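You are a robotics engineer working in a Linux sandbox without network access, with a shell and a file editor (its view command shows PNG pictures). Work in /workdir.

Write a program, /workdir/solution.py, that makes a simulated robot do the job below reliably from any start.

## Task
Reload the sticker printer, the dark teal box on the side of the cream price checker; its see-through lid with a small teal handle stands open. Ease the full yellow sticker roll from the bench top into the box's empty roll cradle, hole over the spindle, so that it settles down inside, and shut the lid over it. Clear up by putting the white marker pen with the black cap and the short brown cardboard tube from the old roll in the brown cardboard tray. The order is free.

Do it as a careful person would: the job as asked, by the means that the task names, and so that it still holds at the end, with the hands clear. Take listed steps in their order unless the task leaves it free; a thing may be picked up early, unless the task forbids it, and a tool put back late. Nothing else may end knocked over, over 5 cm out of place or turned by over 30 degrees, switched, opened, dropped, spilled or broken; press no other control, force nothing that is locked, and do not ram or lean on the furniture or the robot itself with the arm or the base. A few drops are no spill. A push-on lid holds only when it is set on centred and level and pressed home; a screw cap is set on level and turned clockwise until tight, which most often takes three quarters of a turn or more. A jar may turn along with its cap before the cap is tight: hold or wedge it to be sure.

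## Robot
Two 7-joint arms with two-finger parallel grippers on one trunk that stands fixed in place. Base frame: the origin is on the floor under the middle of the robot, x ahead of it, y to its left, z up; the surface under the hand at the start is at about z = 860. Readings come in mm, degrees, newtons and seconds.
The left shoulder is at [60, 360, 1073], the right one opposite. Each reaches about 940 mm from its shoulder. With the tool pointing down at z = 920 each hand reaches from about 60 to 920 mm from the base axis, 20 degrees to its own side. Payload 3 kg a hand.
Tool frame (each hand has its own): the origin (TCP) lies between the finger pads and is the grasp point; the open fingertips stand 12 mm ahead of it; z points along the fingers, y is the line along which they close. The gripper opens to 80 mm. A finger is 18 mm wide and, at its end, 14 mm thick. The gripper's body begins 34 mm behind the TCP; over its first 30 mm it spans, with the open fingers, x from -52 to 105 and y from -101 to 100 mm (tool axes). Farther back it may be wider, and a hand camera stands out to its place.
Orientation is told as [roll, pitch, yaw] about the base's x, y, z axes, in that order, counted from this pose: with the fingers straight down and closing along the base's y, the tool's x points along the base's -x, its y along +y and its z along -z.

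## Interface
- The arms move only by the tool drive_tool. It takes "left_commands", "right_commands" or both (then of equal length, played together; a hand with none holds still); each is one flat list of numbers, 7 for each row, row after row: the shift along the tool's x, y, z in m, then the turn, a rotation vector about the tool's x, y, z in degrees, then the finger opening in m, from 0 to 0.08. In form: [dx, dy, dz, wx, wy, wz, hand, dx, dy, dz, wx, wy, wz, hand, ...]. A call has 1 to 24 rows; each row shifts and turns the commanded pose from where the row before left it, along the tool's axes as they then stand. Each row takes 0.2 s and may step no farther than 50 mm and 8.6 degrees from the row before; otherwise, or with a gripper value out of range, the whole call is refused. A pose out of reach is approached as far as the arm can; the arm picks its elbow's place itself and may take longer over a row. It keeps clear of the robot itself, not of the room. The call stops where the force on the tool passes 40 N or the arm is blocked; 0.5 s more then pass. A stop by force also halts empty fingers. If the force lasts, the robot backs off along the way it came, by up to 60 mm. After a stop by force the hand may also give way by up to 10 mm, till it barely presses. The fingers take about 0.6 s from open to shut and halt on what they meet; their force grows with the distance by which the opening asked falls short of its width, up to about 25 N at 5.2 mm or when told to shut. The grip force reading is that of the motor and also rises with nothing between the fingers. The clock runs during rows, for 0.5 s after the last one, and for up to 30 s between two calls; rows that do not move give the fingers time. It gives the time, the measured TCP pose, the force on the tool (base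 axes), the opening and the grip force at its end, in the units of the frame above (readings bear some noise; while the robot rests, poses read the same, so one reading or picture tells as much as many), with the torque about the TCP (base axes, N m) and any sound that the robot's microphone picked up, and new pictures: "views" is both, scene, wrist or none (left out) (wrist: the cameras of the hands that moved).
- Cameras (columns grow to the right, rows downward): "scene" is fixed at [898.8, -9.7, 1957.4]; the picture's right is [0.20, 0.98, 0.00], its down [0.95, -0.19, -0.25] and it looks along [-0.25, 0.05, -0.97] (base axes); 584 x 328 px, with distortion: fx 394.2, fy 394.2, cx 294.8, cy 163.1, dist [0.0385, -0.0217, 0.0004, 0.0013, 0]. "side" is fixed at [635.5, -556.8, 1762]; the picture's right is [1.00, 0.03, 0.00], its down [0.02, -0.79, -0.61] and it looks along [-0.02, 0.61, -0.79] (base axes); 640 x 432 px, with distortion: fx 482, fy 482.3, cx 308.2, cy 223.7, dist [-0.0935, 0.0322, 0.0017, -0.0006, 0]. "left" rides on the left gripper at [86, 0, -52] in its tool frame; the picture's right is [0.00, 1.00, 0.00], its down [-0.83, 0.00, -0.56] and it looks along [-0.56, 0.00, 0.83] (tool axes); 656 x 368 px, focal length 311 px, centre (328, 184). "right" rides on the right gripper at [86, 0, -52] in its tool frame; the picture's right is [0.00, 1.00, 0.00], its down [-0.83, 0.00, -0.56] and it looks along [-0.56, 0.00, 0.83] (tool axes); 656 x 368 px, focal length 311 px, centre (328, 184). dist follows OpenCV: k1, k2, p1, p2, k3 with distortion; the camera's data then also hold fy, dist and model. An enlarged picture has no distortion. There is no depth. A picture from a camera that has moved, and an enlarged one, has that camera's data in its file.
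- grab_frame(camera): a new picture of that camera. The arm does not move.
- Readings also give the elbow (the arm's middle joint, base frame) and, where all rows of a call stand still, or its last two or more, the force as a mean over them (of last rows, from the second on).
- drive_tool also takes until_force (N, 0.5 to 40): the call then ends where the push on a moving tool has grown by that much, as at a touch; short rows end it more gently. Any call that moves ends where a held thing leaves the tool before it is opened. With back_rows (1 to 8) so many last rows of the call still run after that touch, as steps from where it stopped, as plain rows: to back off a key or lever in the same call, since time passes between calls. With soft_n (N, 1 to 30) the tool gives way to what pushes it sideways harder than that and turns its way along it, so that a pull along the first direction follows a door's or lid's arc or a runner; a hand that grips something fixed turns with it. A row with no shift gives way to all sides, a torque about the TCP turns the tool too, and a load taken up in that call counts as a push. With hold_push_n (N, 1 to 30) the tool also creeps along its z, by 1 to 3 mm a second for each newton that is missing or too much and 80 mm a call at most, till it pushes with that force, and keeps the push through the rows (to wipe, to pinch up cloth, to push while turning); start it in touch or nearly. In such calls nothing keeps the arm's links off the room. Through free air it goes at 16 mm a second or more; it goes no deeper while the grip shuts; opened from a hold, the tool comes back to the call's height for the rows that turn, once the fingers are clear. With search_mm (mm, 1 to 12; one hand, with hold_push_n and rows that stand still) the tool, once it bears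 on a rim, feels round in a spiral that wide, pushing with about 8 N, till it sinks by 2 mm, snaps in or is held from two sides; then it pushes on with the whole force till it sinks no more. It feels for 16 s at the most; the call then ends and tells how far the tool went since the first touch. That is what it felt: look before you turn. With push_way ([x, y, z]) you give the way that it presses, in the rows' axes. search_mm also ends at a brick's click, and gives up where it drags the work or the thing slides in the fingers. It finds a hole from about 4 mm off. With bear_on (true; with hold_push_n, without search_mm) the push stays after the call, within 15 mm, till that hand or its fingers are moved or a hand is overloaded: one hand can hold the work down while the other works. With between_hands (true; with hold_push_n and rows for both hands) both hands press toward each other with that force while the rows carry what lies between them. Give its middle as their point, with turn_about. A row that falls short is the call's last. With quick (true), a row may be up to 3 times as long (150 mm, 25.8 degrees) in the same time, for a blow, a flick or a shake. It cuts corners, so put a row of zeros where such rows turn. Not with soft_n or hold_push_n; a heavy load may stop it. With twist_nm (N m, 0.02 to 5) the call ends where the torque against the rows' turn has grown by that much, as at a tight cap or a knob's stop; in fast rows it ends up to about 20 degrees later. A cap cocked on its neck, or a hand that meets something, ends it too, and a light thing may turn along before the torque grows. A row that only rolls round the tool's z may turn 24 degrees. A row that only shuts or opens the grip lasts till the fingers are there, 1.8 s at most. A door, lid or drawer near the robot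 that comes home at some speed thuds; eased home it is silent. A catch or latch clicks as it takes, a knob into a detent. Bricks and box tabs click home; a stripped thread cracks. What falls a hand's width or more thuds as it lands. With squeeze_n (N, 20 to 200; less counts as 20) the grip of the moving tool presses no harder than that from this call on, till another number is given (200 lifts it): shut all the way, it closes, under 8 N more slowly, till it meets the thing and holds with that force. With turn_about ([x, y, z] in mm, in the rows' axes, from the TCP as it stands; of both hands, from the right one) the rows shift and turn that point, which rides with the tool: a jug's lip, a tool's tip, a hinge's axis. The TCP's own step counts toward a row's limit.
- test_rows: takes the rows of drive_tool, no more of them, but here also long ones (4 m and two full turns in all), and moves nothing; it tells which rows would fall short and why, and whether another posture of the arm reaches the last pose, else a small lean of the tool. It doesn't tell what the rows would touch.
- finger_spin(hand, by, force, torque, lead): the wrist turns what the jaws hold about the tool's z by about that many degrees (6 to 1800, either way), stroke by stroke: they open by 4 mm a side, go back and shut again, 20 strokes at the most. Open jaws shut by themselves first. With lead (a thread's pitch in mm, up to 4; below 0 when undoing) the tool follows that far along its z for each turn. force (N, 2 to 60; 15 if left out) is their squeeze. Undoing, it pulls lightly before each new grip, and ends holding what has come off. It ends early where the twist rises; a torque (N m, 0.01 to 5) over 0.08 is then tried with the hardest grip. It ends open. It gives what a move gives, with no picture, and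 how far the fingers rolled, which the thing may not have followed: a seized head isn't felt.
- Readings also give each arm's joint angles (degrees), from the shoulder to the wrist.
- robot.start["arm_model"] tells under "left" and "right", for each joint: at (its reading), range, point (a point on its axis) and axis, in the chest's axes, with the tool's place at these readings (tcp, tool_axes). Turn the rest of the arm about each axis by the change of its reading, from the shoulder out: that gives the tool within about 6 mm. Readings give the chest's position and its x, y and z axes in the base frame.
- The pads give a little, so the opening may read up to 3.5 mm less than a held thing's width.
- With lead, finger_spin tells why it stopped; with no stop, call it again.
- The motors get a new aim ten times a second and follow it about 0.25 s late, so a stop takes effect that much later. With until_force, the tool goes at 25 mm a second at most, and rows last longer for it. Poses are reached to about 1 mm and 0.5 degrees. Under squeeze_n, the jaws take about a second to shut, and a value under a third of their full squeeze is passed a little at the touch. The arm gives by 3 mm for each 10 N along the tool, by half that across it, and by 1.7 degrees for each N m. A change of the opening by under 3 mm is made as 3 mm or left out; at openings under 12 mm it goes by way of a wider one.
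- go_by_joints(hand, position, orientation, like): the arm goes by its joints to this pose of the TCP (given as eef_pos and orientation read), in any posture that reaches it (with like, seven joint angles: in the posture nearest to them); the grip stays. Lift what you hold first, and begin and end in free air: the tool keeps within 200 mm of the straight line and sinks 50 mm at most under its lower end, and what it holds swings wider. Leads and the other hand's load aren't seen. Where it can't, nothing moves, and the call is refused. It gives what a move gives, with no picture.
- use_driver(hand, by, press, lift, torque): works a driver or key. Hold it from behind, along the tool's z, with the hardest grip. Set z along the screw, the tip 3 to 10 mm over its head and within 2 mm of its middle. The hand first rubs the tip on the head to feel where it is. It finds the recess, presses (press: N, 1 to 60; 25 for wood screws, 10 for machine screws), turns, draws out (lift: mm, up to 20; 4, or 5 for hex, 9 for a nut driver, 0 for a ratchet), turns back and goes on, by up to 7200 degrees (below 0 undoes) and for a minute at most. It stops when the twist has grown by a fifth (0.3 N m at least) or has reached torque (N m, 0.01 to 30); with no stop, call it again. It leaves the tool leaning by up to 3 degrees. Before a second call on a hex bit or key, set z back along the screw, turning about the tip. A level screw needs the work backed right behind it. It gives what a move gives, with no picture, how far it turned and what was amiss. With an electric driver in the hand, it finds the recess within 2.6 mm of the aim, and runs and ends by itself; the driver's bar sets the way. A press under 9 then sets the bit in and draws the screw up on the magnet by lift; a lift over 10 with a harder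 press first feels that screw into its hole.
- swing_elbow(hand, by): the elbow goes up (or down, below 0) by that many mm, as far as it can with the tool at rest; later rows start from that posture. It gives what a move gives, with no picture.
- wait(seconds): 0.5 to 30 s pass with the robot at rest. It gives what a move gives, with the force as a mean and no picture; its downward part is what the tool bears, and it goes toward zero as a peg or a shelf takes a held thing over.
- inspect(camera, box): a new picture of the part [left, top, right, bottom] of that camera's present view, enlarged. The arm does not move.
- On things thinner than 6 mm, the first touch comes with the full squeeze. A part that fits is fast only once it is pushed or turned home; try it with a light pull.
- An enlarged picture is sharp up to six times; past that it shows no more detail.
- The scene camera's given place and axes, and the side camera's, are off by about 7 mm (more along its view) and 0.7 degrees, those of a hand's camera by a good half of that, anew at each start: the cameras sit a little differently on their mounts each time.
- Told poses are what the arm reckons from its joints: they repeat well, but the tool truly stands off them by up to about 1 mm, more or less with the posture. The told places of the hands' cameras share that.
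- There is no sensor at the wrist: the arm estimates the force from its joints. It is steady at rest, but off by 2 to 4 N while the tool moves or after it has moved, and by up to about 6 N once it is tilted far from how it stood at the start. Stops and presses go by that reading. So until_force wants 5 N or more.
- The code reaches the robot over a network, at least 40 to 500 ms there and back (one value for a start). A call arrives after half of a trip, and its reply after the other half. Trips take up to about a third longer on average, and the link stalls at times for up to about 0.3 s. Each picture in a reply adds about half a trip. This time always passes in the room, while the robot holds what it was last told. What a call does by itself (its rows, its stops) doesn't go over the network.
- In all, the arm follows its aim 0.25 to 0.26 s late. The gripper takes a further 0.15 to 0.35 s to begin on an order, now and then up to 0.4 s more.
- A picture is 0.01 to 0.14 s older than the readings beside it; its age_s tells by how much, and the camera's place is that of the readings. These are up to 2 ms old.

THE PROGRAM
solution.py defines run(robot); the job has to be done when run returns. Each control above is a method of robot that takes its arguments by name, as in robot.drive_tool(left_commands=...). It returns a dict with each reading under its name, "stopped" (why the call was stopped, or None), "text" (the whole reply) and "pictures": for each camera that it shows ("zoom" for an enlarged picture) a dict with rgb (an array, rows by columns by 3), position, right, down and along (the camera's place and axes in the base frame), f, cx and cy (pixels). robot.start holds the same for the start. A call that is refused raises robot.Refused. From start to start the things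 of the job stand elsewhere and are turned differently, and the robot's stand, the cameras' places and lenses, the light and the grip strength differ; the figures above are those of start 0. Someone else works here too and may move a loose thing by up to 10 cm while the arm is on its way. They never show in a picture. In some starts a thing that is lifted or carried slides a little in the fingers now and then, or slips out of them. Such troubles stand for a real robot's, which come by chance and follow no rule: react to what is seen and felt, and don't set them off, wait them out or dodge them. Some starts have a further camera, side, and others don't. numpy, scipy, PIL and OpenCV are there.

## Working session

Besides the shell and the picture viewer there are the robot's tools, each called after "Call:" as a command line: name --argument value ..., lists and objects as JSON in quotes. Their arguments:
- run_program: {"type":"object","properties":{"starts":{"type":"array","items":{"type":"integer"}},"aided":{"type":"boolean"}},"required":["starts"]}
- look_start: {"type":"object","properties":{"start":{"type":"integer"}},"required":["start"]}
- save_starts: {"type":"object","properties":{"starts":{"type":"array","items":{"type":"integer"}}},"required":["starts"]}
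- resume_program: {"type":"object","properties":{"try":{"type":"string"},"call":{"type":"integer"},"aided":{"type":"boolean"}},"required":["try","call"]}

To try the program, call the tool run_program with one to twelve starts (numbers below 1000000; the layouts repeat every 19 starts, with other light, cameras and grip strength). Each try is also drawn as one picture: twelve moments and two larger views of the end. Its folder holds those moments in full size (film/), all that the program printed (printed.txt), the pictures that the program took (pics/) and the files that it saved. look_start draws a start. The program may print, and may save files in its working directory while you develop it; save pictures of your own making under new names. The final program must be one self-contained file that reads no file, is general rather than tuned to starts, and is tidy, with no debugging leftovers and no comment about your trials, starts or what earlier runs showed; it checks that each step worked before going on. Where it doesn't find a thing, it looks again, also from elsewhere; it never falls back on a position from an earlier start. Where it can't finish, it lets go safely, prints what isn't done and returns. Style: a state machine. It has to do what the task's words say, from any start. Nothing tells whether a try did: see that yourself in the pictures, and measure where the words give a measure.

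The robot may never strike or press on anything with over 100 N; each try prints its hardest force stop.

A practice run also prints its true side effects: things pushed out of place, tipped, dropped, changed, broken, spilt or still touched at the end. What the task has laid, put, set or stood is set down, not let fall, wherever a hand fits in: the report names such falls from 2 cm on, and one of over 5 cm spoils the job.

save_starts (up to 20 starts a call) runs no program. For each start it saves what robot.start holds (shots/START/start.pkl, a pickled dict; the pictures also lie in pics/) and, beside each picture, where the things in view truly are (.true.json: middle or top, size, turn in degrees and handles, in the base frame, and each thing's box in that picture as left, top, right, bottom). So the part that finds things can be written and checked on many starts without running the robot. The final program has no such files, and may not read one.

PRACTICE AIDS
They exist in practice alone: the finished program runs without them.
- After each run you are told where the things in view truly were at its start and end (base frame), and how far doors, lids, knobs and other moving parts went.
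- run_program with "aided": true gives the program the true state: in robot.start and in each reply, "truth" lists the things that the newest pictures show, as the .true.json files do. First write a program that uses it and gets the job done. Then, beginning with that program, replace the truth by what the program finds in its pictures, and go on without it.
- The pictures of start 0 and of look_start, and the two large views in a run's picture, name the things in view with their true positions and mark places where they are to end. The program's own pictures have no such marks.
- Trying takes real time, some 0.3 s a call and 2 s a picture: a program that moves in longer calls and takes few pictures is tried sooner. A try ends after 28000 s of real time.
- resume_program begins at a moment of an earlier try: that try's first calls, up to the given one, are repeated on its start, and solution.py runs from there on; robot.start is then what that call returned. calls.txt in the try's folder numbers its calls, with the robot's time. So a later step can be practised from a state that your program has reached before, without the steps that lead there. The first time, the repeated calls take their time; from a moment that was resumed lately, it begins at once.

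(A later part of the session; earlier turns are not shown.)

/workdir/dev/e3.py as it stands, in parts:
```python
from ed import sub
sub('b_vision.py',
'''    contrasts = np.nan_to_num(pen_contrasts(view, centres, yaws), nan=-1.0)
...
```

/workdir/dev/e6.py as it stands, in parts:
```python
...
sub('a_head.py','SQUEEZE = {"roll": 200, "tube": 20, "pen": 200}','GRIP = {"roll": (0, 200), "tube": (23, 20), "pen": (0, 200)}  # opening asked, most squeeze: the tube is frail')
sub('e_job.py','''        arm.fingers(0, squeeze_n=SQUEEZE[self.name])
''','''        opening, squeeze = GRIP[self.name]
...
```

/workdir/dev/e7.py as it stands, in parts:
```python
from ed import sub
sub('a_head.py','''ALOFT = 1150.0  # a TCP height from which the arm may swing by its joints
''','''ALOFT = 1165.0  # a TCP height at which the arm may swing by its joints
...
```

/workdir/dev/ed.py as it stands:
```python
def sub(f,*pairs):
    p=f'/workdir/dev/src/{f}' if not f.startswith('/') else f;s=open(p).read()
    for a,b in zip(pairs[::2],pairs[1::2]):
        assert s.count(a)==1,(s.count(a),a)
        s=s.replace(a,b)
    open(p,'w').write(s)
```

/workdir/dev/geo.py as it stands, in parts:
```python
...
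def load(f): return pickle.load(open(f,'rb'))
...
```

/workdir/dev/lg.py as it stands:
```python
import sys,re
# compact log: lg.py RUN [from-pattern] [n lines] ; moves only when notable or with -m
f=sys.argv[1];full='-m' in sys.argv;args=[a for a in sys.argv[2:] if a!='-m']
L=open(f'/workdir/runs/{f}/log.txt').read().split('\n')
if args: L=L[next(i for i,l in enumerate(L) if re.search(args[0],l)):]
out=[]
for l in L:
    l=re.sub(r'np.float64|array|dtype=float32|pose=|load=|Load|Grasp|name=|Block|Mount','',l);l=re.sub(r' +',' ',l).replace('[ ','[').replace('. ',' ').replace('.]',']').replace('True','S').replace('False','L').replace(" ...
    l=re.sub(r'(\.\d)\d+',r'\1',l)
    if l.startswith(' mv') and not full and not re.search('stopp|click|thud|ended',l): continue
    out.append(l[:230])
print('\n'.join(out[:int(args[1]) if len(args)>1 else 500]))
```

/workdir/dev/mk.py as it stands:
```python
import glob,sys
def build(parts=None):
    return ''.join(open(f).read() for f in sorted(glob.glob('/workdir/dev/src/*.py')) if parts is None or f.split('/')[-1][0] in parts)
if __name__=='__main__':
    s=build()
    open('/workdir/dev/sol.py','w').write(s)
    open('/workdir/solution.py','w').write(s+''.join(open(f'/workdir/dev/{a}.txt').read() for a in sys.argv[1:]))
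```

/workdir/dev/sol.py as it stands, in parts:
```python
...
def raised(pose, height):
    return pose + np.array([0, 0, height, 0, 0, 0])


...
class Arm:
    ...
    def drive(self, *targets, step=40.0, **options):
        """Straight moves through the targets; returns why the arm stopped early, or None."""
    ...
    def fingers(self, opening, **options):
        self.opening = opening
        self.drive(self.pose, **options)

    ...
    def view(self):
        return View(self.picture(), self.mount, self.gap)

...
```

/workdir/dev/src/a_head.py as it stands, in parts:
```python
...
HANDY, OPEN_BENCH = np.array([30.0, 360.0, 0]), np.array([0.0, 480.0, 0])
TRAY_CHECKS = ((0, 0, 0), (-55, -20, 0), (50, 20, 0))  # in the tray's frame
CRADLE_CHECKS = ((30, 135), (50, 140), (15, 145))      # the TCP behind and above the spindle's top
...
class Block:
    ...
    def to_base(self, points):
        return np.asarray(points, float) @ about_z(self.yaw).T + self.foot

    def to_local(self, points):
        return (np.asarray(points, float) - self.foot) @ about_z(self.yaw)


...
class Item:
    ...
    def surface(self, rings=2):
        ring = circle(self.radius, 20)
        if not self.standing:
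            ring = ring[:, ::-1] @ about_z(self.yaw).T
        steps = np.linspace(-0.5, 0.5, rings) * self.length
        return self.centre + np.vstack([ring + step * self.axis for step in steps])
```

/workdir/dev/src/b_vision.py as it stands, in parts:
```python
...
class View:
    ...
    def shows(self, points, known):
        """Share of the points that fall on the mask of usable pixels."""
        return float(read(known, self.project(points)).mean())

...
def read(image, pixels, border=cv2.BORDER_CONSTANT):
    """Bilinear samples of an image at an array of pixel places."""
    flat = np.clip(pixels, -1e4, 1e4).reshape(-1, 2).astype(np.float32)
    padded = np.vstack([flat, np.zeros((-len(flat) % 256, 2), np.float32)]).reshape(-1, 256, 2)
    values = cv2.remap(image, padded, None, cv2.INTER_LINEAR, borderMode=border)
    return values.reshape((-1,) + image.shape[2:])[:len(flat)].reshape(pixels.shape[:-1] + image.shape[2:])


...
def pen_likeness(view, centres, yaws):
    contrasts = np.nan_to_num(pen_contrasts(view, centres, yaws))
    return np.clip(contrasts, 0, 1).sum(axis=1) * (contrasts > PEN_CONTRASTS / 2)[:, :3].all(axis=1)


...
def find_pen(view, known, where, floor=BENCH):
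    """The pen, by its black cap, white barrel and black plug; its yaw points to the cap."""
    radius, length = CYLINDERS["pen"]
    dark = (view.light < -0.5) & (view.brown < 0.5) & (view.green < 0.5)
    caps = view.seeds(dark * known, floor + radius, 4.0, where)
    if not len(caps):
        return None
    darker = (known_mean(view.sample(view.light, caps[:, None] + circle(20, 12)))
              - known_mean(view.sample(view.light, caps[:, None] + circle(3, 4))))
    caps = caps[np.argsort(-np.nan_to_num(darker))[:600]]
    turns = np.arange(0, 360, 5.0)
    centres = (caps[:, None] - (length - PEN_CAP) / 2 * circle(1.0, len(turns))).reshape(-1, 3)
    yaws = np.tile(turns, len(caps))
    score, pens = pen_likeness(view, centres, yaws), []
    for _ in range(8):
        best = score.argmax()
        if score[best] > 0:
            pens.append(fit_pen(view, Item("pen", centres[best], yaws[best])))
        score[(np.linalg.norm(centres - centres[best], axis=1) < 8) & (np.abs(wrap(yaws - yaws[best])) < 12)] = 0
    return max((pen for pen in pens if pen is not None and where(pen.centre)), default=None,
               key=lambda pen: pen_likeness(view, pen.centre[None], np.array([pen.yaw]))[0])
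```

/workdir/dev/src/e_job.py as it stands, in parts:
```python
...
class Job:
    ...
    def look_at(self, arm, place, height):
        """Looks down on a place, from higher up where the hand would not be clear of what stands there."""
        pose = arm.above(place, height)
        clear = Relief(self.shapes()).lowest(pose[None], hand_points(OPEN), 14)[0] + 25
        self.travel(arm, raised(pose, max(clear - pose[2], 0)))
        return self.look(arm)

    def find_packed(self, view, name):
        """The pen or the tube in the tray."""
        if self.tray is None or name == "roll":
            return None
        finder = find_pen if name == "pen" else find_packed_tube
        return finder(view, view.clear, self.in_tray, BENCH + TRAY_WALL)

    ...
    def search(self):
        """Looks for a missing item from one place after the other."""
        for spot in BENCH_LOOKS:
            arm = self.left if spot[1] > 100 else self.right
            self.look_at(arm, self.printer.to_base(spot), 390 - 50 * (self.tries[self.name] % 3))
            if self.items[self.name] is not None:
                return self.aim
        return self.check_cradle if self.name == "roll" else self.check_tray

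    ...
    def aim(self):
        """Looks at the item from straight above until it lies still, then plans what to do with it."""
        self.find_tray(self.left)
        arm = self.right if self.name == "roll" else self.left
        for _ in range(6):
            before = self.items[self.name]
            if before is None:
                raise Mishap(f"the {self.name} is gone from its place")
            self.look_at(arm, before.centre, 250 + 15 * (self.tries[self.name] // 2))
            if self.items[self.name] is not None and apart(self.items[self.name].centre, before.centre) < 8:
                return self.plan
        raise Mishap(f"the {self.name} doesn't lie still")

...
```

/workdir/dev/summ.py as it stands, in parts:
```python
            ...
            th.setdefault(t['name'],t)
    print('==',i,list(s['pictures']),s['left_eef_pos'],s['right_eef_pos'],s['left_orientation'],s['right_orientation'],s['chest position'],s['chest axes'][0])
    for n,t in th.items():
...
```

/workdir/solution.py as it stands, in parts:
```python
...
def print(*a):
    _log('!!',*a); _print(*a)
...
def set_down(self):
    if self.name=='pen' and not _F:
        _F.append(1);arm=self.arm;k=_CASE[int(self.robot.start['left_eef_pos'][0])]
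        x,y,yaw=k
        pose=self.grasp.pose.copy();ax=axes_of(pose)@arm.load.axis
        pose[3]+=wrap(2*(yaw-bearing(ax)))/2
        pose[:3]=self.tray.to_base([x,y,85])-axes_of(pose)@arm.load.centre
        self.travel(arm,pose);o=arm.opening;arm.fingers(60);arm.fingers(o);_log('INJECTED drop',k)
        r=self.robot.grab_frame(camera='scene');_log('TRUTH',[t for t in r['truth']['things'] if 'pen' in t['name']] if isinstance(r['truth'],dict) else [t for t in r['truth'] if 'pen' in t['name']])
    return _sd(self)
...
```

View /workdir/dev/m1.png

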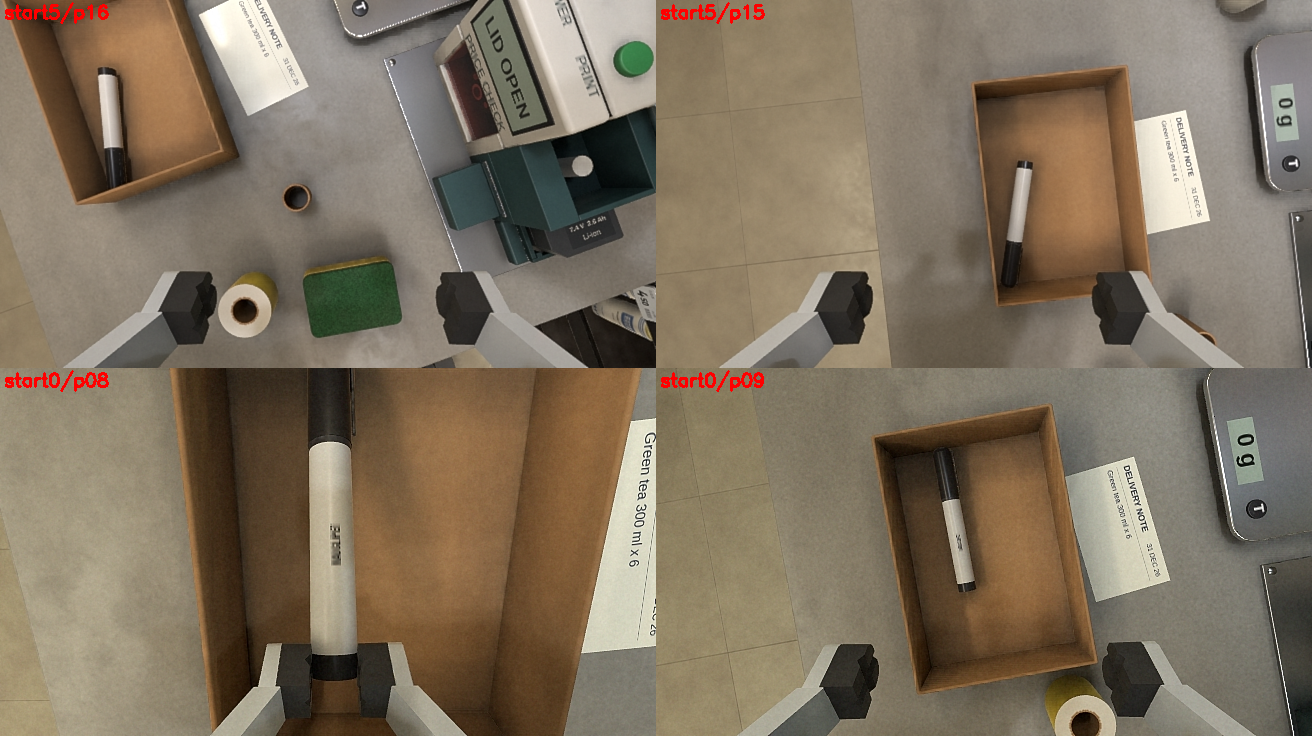

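```bash
cd /workdir/dev && python3 - <<'E'
from ed import sub
sub('b_vision.py','''    return max((pen for pen in pens if pen is not None and where(pen.centre)), default=None,
               key=lambda pen: pen_likeness(view, pen.centre[None], np.array([pen.yaw]))[0])''',
'''    pens = [pen for pen in pens if pen is not None and where(pen.centre) and view.shows(pen.surface(9), known) > 0.6]
    return max(pens, default=None, key=lambda pen: pen_likeness(view, pen.centre[None], np.array([pen.yaw]))[0])''')
sub('e_job.py','''            self.look_at(arm, self.printer.to_base(spot), 390 - 50 * (self.tries[self.name] % 3))
            if self.items[self.name] is not None:
                return self.aim
''','''            view = self.look_at(arm, self.printer.to_base(spot), 390 - 50 * (self.tries[self.name] % 3))
            if self.items[self.name] is not None:
                return self.aim
            if self.tries[self.name] % 4 and self.find_packed(view, self.name):
                break
'''.replace('self.tries[self.name] % 4 and ',''),
'''            arm = self.left if spot[1] > 100 else self.right
''','''            arm = self.left if spot[1] > LEFT_FROM["bench"] else self.right
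''',
'''        arm = self.right if self.name == "roll" else self.left
        for _ in range(6):
''','''        for _ in range(6):
''',
'''            self.look_at(arm, before.centre, 250''','''            arm = self.left if self.printer.to_local(before.centre)[1] > LEFT_FROM[self.name] else self.right
            self.look_at(arm, before.centre, 250''')
sub('a_head.py','TRAY_CHECKS = ','LEFT_FROM = {"bench": 100, "pen": 100, "tube": 100, "roll": 520}  # the y beyond which the left hand looks\nTRAY_CHECKS = ')
import pickle,re
c={0:(-95,20,0),4:(-113,10,0),13:(-30,66,-60),12:(-30,81,-70)}
d={int(pickle.load(open(f'/workdir/shots/{s}/start.pkl','rb'))['left_eef_pos'][0]):v for s,v in c.items()}
s=open('inj3.txt').read();s=re.sub(r'_CASE=.*',f'_CASE={d}',s,1)
s=s.replace("arm.fingers(60);arm.fingers(o);","arm.fingers(50);arm.drive(raised(arm.pose,70));arm.fingers(o);").replace('[x,y,85]','[x,y,72]').replace(">=4",">=3")
open('inj3.txt','w').write(s);print(d)
E
python3 mk.py dbg inj3
```

```text
{600: (-95, 20, 0), 514: (-113, 10, 0), 526: (-30, 66, -60), 542: (-30, 81, -70)}<stdin>:28: DeprecationWarning: 'count' is passed as positional argument
```

Call:
run_program --starts '[0,4,13,12]' --aided true

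```text
start 0: the program ran to its end; ended at 87 s after 48 calls; force stops 0; side effects: marker was dropped, not set down; marker pen was let fall 6 cm into its place; picture: runs/025_start0/film.png
truly, at the start (base frame, mm): sticker roll middle [741.0, 93.0, 882.0], turned 124.0 degrees; sticker roll bay top [667.0, -224.0, 905.0], turned 180.0 degrees; sticker roll lid middle [667.0, -288.0, 1013.0], turned to 105.0 degrees (shut 0.0, open 105.0); marker pen middle [874.0, 314.0, 869.0], turned -33.0 degrees; cardboard delivery tray middle [900.0, 150.0, 887.0], turned 180.0 degrees; empty roll core middle [677.0, 281.0, 882.0], turned -95.0 degrees; print button middle [737.0, -217.0, 1011.0], slid to -0.0 (shut 0.0, open 3.0); power button middle [793.0, -217.0, 1011.0], slid to -0.0 (shut 0.0, open 3.0); battery pack middle [604.0, -220.0, 897.0], turned 180.0 degrees; green tea price tag middle [650.0, -542.0, 1105.0], turned 180.0 degrees; green tea bottle middle [491.0, -606.0, 1203.0], turned -166.0 degrees; green tea bottle middle [555.0, -612.0, 1203.0], turned 165.0 degrees; green tea bottle middle [619.0, -609.0, 1203.0], turned -172.0 degrees; green tea bottle middle [683.0, -606.0, 1203.0], turned 148.0 degrees; green tea bottle middle [747.0, -612.0, 1203.0], turned 170.0 degrees; green tea price tag middle [280.0, -542.0, 1105.0], turned 180.0 degrees
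truly, at the end (base frame, mm): sticker roll middle [741.0, 93.0, 882.0], turned 124.0 degrees; sticker roll bay top [667.0, -224.0, 905.0], turned 180.0 degrees; sticker roll lid middle [667.0, -288.0, 1013.0], turned to 105.0 degrees (shut 0.0, open 105.0); marker pen middle [879.0, 166.0, 873.0], turned 7.0 degrees; cardboard delivery tray middle [900.0, 150.0, 887.0], turned 180.0 degrees; empty roll core middle [677.0, 281.0, 882.0], turned -95.0 degrees; print button middle [737.0, -217.0, 1011.0], slid to -0.0 (shut 0.0, open 3.0); power button middle [793.0, -217.0, 1011.0], slid to -0.0 (shut 0.0, open 3.0); battery pack middle [604.0, -220.0, 897.0], turned 180.0 degrees; green tea price tag middle [650.0, -542.0, 1105.0], turned 180.0 degrees; sponge middle [610.0, 10.0, 876.0]; green tea bottle middle [491.0, -606.0, 1203.0], turned -166.0 degrees; green tea bottle middle [555.0, -612.0, 1203.0], turned 165.0 degrees; green tea bottle middle [619.0, -609.0, 1203.0], turned -172.0 degrees
truly, parts that move: sticker roll lid turns from 0 (shut) to 105 (open) degrees: 105 at the start, 105 to 105 on the way, 105 at the end; print button slides from 0 (shut) to 3 (open) mm: -0 at the start, -0 to -0 on the way, -0 at the end; power button slides from 0 (shut) to 3 (open) mm: -0 at the start, -0 to -0 on the way, -0 at the end; kitchen scale tare button slides from 0 (shut) to 2 (open) mm: -0 at the start, -0 to -0 on the way, -0 at the end; spares drawer slides from 0 (shut) to 330 (open) mm: 0 at the start, 0 to 0 on the way, 0 at the end; stationery drawer slides from 0 (shut) to 330 (open) mm: 0 at the start, 0 to 0 on the way, 0 at the end
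set_down: the pen slipped out of the fingers
Not done: the roll isn't in the cradle; the lid isn't shut; the tube isn't in the tray

start 4: the program ran to its end; ended at 102 s after 62 calls; force stops 0; side effects: none; picture: runs/025_start4/film.png
truly, at the start (base frame, mm): sticker roll middle [616.0, 147.0, 882.0], turned 6.0 degrees; sticker roll bay top [667.0, -224.0, 905.0], turned 180.0 degrees; sticker roll lid middle [667.0, -288.0, 1013.0], turned to 105.0 degrees (shut 0.0, open 105.0); marker pen middle [829.0, 302.0, 869.0], turned 9.0 degrees; cardboard delivery tray middle [900.0, 150.0, 887.0], turned 180.0 degrees; empty roll core middle [631.0, 253.0, 882.0], turned 13.0 degrees; print button middle [737.0, -217.0, 1011.0], slid to -0.0 (shut 0.0, open 3.0); battery pack middle [604.0, -220.0, 897.0], turned 180.0 degrees; green tea price tag middle [650.0, -542.0, 1105.0], turned 180.0 degrees; power button middle [793.0, -217.0, 1011.0], slid to -0.0 (shut 0.0, open 3.0); green tea bottle middle [491.0, -606.0, 1203.0], turned -166.0 degrees; bottle cap middle [491.0, -606.0, 1272.0], turned -166.0 degrees; green tea bottle middle [555.0, -612.0, 1203.0], turned 165.0 degrees; bottle cap middle [555.0, -612.0, 1272.0], turned 165.0 degrees; green tea bottle middle [619.0, -609.0, 1203.0], turned -172.0 degrees; bottle cap middle [619.0, -609.0, 1272.0], turned -172.0 degrees
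truly, at the end (base frame, mm): sticker roll middle [616.0, 147.0, 882.0], turned 6.0 degrees; sticker roll bay top [667.0, -224.0, 905.0], turned 180.0 degrees; sticker roll lid middle [667.0, -288.0, 1013.0], turned to 105.0 degrees (shut 0.0, open 105.0); marker pen middle [889.0, 171.0, 873.0], turned 0.0 degrees; cardboard delivery tray middle [900.0, 150.0, 887.0], turned 180.0 degrees; empty roll core middle [631.0, 253.0, 882.0], turned 13.0 degrees; print button middle [737.0, -217.0, 1011.0], slid to -0.0 (shut 0.0, open 3.0); power button middle [793.0, -217.0, 1011.0], slid to -0.0 (shut 0.0, open 3.0); battery pack middle [604.0, -220.0, 897.0], turned 180.0 degrees; green tea price tag middle [650.0, -542.0, 1105.0], turned 180.0 degrees; sponge middle [610.0, 10.0, 876.0]; green tea bottle middle [491.0, -606.0, 1203.0], turned -166.0 degrees; bottle cap middle [491.0, -606.0, 1272.0], turned -166.0 degrees; green tea bottle middle [555.0, -612.0, 1203.0], turned 165.0 degrees; bottle cap middle [555.0, -612.0, 1272.0], turned 165.0 degrees; green tea bottle middle [619.0, -609.0, 1203.0], turned -172.0 degrees
truly, parts that move: sticker roll lid turns from 0 (shut) to 105 (open) degrees: 105 at the start, 105 to 105 on the way, 105 at the end; print button slides from 0 (shut) to 3 (open) mm: -0 at the start, -0 to -0 on the way, -0 at the end; power button slides from 0 (shut) to 3 (open) mm: -0 at the start, -0 to -0 on the way, -0 at the end; kitchen scale tare button slides from 0 (shut) to 2 (open) mm: -0 at the start, -0 to -0 on the way, -0 at the end; spares drawer slides from 0 (shut) to 330 (open) mm: 0 at the start, 0 to 0 on the way, 0 at the end; stationery drawer slides from 0 (shut) to 330 (open) mm: 0 at the start, 0 to 0 on the way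, 0 at the end
set_down: the pen slipped out of the fingers
Not done: the roll isn't in the cradle; the lid isn't shut; the tube isn't in the tray

start 13: the program ran to its end; ended at 105 s after 61 calls; force stops 0; side effects: none; picture: runs/025_start13/film.png
truly, at the start (base frame, mm): sticker roll middle [742.0, 131.0, 882.0], turned 160.0 degrees; sticker roll bay top [668.0, -224.0, 905.0], turned -180.0 degrees; sticker roll lid middle [667.0, -288.0, 1013.0], turned to 105.0 degrees (shut 0.0, open 105.0); marker pen middle [822.0, 289.0, 869.0], turned -27.0 degrees; cardboard delivery tray middle [900.0, 150.0, 887.0], turned -180.0 degrees; empty roll core middle [556.0, 128.0, 882.0], turned 96.0 degrees; print button middle [737.0, -217.0, 1011.0], slid to -0.0 (shut 0.0, open 3.0); green tea price tag middle [650.0, -542.0, 1105.0], turned -180.0 degrees; power button middle [793.0, -217.0, 1011.0], slid to -0.0 (shut 0.0, open 3.0); battery pack middle [605.0, -220.0, 897.0], turned -180.0 degrees; green tea bottle middle [555.0, -612.0, 1203.0], turned 165.0 degrees; green tea bottle middle [619.0, -609.0, 1203.0], turned -172.0 degrees; green tea bottle middle [491.0, -606.0, 1203.0], turned -166.0 degrees; bottle cap middle [555.0, -612.0, 1272.0], turned 165.0 degrees; bottle cap middle [619.0, -609.0, 1272.0], turned -172.0 degrees; green tea bottle middle [683.0, -606.0, 1203.0], turned 148.0 degrees
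truly, at the end (base frame, mm): sticker roll middle [742.0, 131.0, 882.0], turned 160.0 degrees; sticker roll bay top [668.0, -224.0, 905.0], turned -180.0 degrees; sticker roll lid middle [667.0, -288.0, 1013.0], turned to 105.0 degrees (shut 0.0, open 105.0); marker pen middle [888.0, 171.0, 873.0], turned 0.0 degrees; cardboard delivery tray middle [900.0, 150.0, 887.0], turned 180.0 degrees; empty roll core middle [556.0, 128.0, 882.0], turned 96.0 degrees; print button middle [737.0, -217.0, 1011.0], slid to -0.0 (shut 0.0, open 3.0); power button middle [793.0, -217.0, 1011.0], slid to -0.0 (shut 0.0, open 3.0); battery pack middle [605.0, -220.0, 897.0], turned -180.0 degrees; green tea price tag middle [650.0, -542.0, 1105.0], turned -180.0 degrees; sponge middle [610.0, 10.0, 876.0]; green tea bottle middle [491.0, -606.0, 1203.0], turned -166.0 degrees; green tea bottle middle [555.0, -612.0, 1203.0], turned 165.0 degrees; bottle cap middle [555.0, -612.0, 1272.0], turned 165.0 degrees; green tea bottle middle [619.0, -609.0, 1203.0], turned -172.0 degrees; bottle cap middle [619.0, -609.0, 1272.0], turned -172.0 degrees
truly, parts that move: sticker roll lid turns from 0 (shut) to 105 (open) degrees: 105 at the start, 105 to 105 on the way, 105 at the end; print button slides from 0 (shut) to 3 (open) mm: -0 at the start, -0 to -0 on the way, -0 at the end; power button slides from 0 (shut) to 3 (open) mm: -0 at the start, -0 to -0 on the way, -0 at the end; kitchen scale tare button slides from 0 (shut) to 2 (open) mm: -0 at the start, -0 to -0 on the way, -0 at the end; spares drawer slides from 0 (shut) to 330 (open) mm: 0 at the start, 0 to 0 on the way, 0 at the end; stationery drawer slides from 0 (shut) to 330 (open) mm: 0 at the start, 0 to 0 on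 the way, 0 at the end
set_down: the left arm fell short
Not done: the roll isn't in the cradle; the lid isn't shut; the tube isn't in the tray

start 12: the program ran to its end; ended at 107 s after 72 calls; force stops 0; side effects: none; picture: runs/025_start12/film.png
truly, at the start (base frame, mm): sticker roll middle [701.0, 48.0, 882.0], turned 98.0 degrees; sticker roll bay top [668.0, -224.0, 905.0], turned -180.0 degrees; sticker roll lid middle [667.0, -288.0, 1013.0], turned to 105.0 degrees (shut 0.0, open 105.0); marker pen middle [914.0, 302.0, 869.0], turned 62.0 degrees; cardboard delivery tray middle [900.0, 150.0, 887.0], turned -180.0 degrees; empty roll core middle [561.0, 201.0, 882.0], turned 30.0 degrees; print button middle [737.0, -217.0, 1011.0], slid to -0.0 (shut 0.0, open 3.0); battery pack middle [605.0, -220.0, 897.0], turned -180.0 degrees; green tea bottle middle [491.0, -606.0, 1203.0], turned -166.0 degrees; bottle cap middle [491.0, -606.0, 1272.0], turned -166.0 degrees; green tea price tag middle [650.0, -542.0, 1105.0], turned -180.0 degrees; sponge middle [610.0, 10.0, 876.0]; green tea bottle middle [555.0, -612.0, 1203.0], turned 165.0 degrees; bottle cap middle [555.0, -612.0, 1272.0], turned 165.0 degrees; power button middle [793.0, -217.0, 1011.0], slid to -0.0 (shut 0.0, open 3.0); green tea bottle middle [619.0, -609.0, 1203.0], turned -172.0 degrees
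truly, at the end (base frame, mm): sticker roll middle [701.0, 48.0, 882.0], turned 98.0 degrees; sticker roll bay top [668.0, -224.0, 905.0], turned -180.0 degrees; sticker roll lid middle [667.0, -288.0, 1013.0], turned to 105.0 degrees (shut 0.0, open 105.0); marker pen middle [888.0, 171.0, 872.0], turned 0.0 degrees; cardboard delivery tray middle [900.0, 150.0, 887.0], turned -180.0 degrees; empty roll core middle [561.0, 201.0, 882.0], turned 30.0 degrees; print button middle [737.0, -217.0, 1011.0], slid to -0.0 (shut 0.0, open 3.0); power button middle [793.0, -217.0, 1011.0], slid to -0.0 (shut 0.0, open 3.0); battery pack middle [605.0, -220.0, 897.0], turned -180.0 degrees; green tea price tag middle [650.0, -542.0, 1105.0], turned -180.0 degrees; sponge middle [610.0, 10.0, 876.0]; green tea bottle middle [491.0, -606.0, 1203.0], turned -166.0 degrees; bottle cap middle [491.0, -606.0, 1272.0], turned -166.0 degrees; green tea bottle middle [555.0, -612.0, 1203.0], turned 165.0 degrees; bottle cap middle [555.0, -612.0, 1272.0], turned 165.0 degrees; green tea bottle middle [619.0, -609.0, 1203.0], turned -172.0 degrees
truly, parts that move: sticker roll lid turns from 0 (shut) to 105 (open) degrees: 105 at the start, 105 to 105 on the way, 105 at the end; print button slides from 0 (shut) to 3 (open) mm: -0 at the start, -0 to -0 on the way, -0 at the end; power button slides from 0 (shut) to 3 (open) mm: -0 at the start, -0 to -0 on the way, -0 at the end; kitchen scale tare button slides from 0 (shut) to 2 (open) mm: -0 at the start, -0 to -0 on the way, -0 at the end; spares drawer slides from 0 (shut) to 330 (open) mm: 0 at the start, 0 to 0 on the way, 0 at the end; stationery drawer slides from 0 (shut) to 330 (open) mm: 0 at the start, 0 to 0 on the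 way, 0 at the end
set_down: the left arm fell short
Not done: the roll isn't in the cradle; the lid isn't shut; the tube isn't in the tray
```

```bash
cd /workdir/dev && for s in 0 4 13 12; do echo "== $s"; python3 lg.py 025_start$s "STATE take" 900 | grep -v "^ pic\|STATE" | sed 's/know {.*pen:/pen/; s/ sp .*//; s/ E .*\]//; s/, (pen.*cost/ cost/' | cut -c1-170 | uniq | head -8; done; python3 lg.py 025_start12 "STATE take" 40 -m | sed -n 6,26p | cut -c1-170
```

```text
== 0
INJECTED drop (-95, 20, 0)
TRUTH [{name: marker pen, centre: [879.0, 166.0, 873.0], size: [135.0, 20.0, 18.0], yaw: 7.0, tilt: 0, foot_top_z: [864.0, 882.0]}]
!! set_down: the pen slipped out of the fingers
 pen None} tray (([898.9, 148.2]), 0.0)
 pen None} tray (([899 , 148.8]), -0.4)
 pen None} tray (([900.8, 148.1]), -0.8)
 pen ([878.7, 167.2, 872.0], 7, L)} tray (([900.8, 148.1]), -0.8)
!! Not done: the roll isnt in the cradle; the lid isnt shut; the tube isnt in the tray
== 4
INJECTED drop (-113, 10, 0)
TRUTH [{name: marker pen, centre: [721.0, 154.0, 869.0], size: [135.0, 20.0, 18.0], yaw: -5.0, tilt: 0, foot_top_z: [860.0, 878.0]}]
!! set_down: the pen slipped out of the fingers
 pen ([722.8, 154.7, 869.0], 355, L)} tray (([898.9, 149.4]), -0.4)
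 plan left tray (([707.9, 156.1, 876.2, -5 , -4 , 10 ]), opening=(38.0) cost=(5.1))
 pen ([724.1, 156.3, 869.0], 356, L)} tray (([898.9, 149.4]), -0.4)
 pen None} tray (([898.9, 149.4]), -0.4)
 pen ([890.6, 173.6, 872.0], 0, L)} tray (([900.2, 150.2]), 0.0)
== 13
!! set_down: the left arm fell short
 pen ([825.0, 295.3, 869.0], 343, L)} tray (([897.5, 149 ]), 0.0)
 pen ([826.0, 294.1, 869.0], 343, L)} tray (([897.5, 149 ]), 0.0)
 plan left tray (([797.3, 302.9, 875.3, -17.2, 0 , 25 ]), opening=(40.0) cost=(3.9))
 pen ([824.8, 294.1, 869.0], 342, L)} tray (([897.5, 149 ]), 0.0)
 pen None} tray (([897.5, 149 ]), 0.0)
 pen ([890.0, 173.0, 872.0], 0, L)} tray (([898.9, 149.4]), 0.4)
 pen ([887.2, 173.3, 872.0], 360, L)} tray (([898.9, 149.4]), 0.4)
== 12
!! set_down: the left arm fell short
 pen None} tray (([901.6, 149.3]), 0.0)
 pen ([918.7, 301.1, 869.0], 53, L)} tray (([899.6, 149 ]), 0.0)
 pen ([919.2, 300.6, 869.0], 53, L)} tray (([899.6, 149 ]), 0.0)
 plan left tray (([919.2, 300.6, 880.9, 52.9, -12 , 20 ]), opening=(32.0) cost=(33.5))
 pen ([918.6, 301.5, 869.0], 53, L)} tray (([899.6, 149 ]), 0.0)
 pen None} tray (([899.6, 149 ]), 0.0)
 pen ([888.6, 173.0, 872.0], 0, L)} tray (([900 , 149.6]), -0.8)
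 mv l t 52.4 [914.1 301.1 906.6 52.6 -11.9 19.8] err [-0.5 1.1 -1 0 0 0 ] gap 15.3 G 23.1 F [1.2, -1.6, -1.0] E 298 J [17, 64, -22, 52, 10, 46, -121] 
 mv l t 53.5 [914.1 301.1 960.5 52.6 -11.9 19.8] err [-0.7 1.4 -1.3 0.1 0.1 -0.1] gap 15.3 G 22.6 F [1.2, -0.5, -1.4] E 300 J [16, 60, -22, 51, 9, 51, -121] 
 mv l t 54.3 [914.1 301.1 960.5 52.6 -11.9 19.8] err [0.4 -0.7 0.8 0.1 0 0 ] gap 15.3 G 22.8 F [0.2, -0.3, -0.6] E 301 J [16, 60, -22, 50, 9, 52, -121] 
 mv l t 56.5 [869.3 229.5 960.6 110 -12 20 ] err [-11 7.8 0.3 -5 -0.6 0.2] gap 15.3 G 23.0 F [1.0, 0.2, -0.1] E 266 J [25, 68, -33, 34, 7, 80, -62] 
 mv l t 57.5 [869.3 229.5 960.6 110 -12 20 ] err [-11.5 7 0.4 -4.7 -0.2 -0.1] gap 15.3 G 23.1 F [-0.6, -1.2, 1.5] E 276 J [22, 72, -32, 26, 7, 84, -61] 
 mv l t 58.2 [869.3 229.5 960.6 110 -12 20 ] err [-10.9 7.6 -0.2 -4.6 -0.1 -0 ] gap 15.3 G 23.0 F [0.4, -0.4, 0.1] E 277 J [22, 72, -32, 26, 7, 84, -61] 
!! set_down: the left arm fell short
STATE recover pen
 mv l t 60.3 [914.1 302.3 960.6 52.5 -12 20 ] err [-0.3 -0.5 0.9 -0.3 -0.3 0.4] gap 15.3 G 22.9 F [0.3, -1.3, 0.3] E 304 J [15, 58, -17, 52, 4, 50, -119] 
 mv l t 61.2 [914.1 302.3 926.3 52.5 -12 20 ] err [-0.1 0.8 0.1 -0 -0.2 0.4] gap 15.3 G 23.1 F [-0.3, -1.5, 0.2] E 304 J [14, 61, -17, 53, 4, 46, -119] 
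 mv l t 63.6 [914.1 302.3 880.6 52.5 -12 20 ] err [0.3 0.8 0.6 -0 -0.2 0.4] gap 15.3 G 23.2 F [0.4, -1.4, 1.8] E 306 J [14, 65, -16, 53, 3, 43, -118] 
 mv l t 64.7 [914.1 302.3 880.6 52.5 -12 20 ] err [0.2 0.8 0.5 -0 -0.2 0.4] gap 28.3 G 0.1 F [0.2, -1.4, 1.8] E 306 J [14, 65, -16, 53, 3, 43, -118] 
 mv l t 66.1 [914.1 302.3 940.6 52.5 -12 20 ] err [-0.2 0.7 -0.4 -0.1 -0.1 0.3] gap 28.3 G 0.1 F [0.7, -2.4, -0.7] E 303 J [15, 60, -18, 53, 5, 48, -120] 
 mv l t 67.5 [914.1 302.3 990.6 52.5 -12 20 ] err [-0.3 0.4 0.1 -0.1 -0.1 0.3] gap 80.0 G 0.0 F [-0.1, -1.3, -0.2] E 306 J [15, 58, -18, 50, 4, 53, -120] 
STATE choose pen
STATE search pen
 mv l t 70.6 [655 182.2 1058.8 -11.4 0 34 ] err [-1.1 1.3 -0.2 -0.2 0.2 0.3] gap 80.0 G 0.0 F [0.7, -3.2, -1.7] E 332 J [24, 2, -9, 131, -10, 13, -166] 
 mv l t 71.3 [655 182.2 1058.8 -11.4 0 34 ] err [0.8 -0.2 -0.1 -0.1 0.2 -0.3] gap 80.0 G 0.0 F [0.6, -3.6, -1.5] E 331 J [24, 3, -8, 130, -10, 14, -166] 
 pic 8 l [655.8 182 1058.7 -11.5 0.2 33.7]
 know {roll: ([702.4, 45.8, 882.0], 0, S), tube: ([560.4, 200.2, 882.0], 0, S), pen: None} tray (([901.6, 149.3]), 0.0) sp [611.4 7.4]
 mv l t 74.3 [864.1 229.9 1058.8 -6.3 0 34 ] err [0.4 0.4 -0.4 0.1 -0.2 -0.3] gap 80.0 G 0.2 F [-0.8, -3.7, -0.2] E 307 J [14, 35, -7, 83, 4, 29, -179] 
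```

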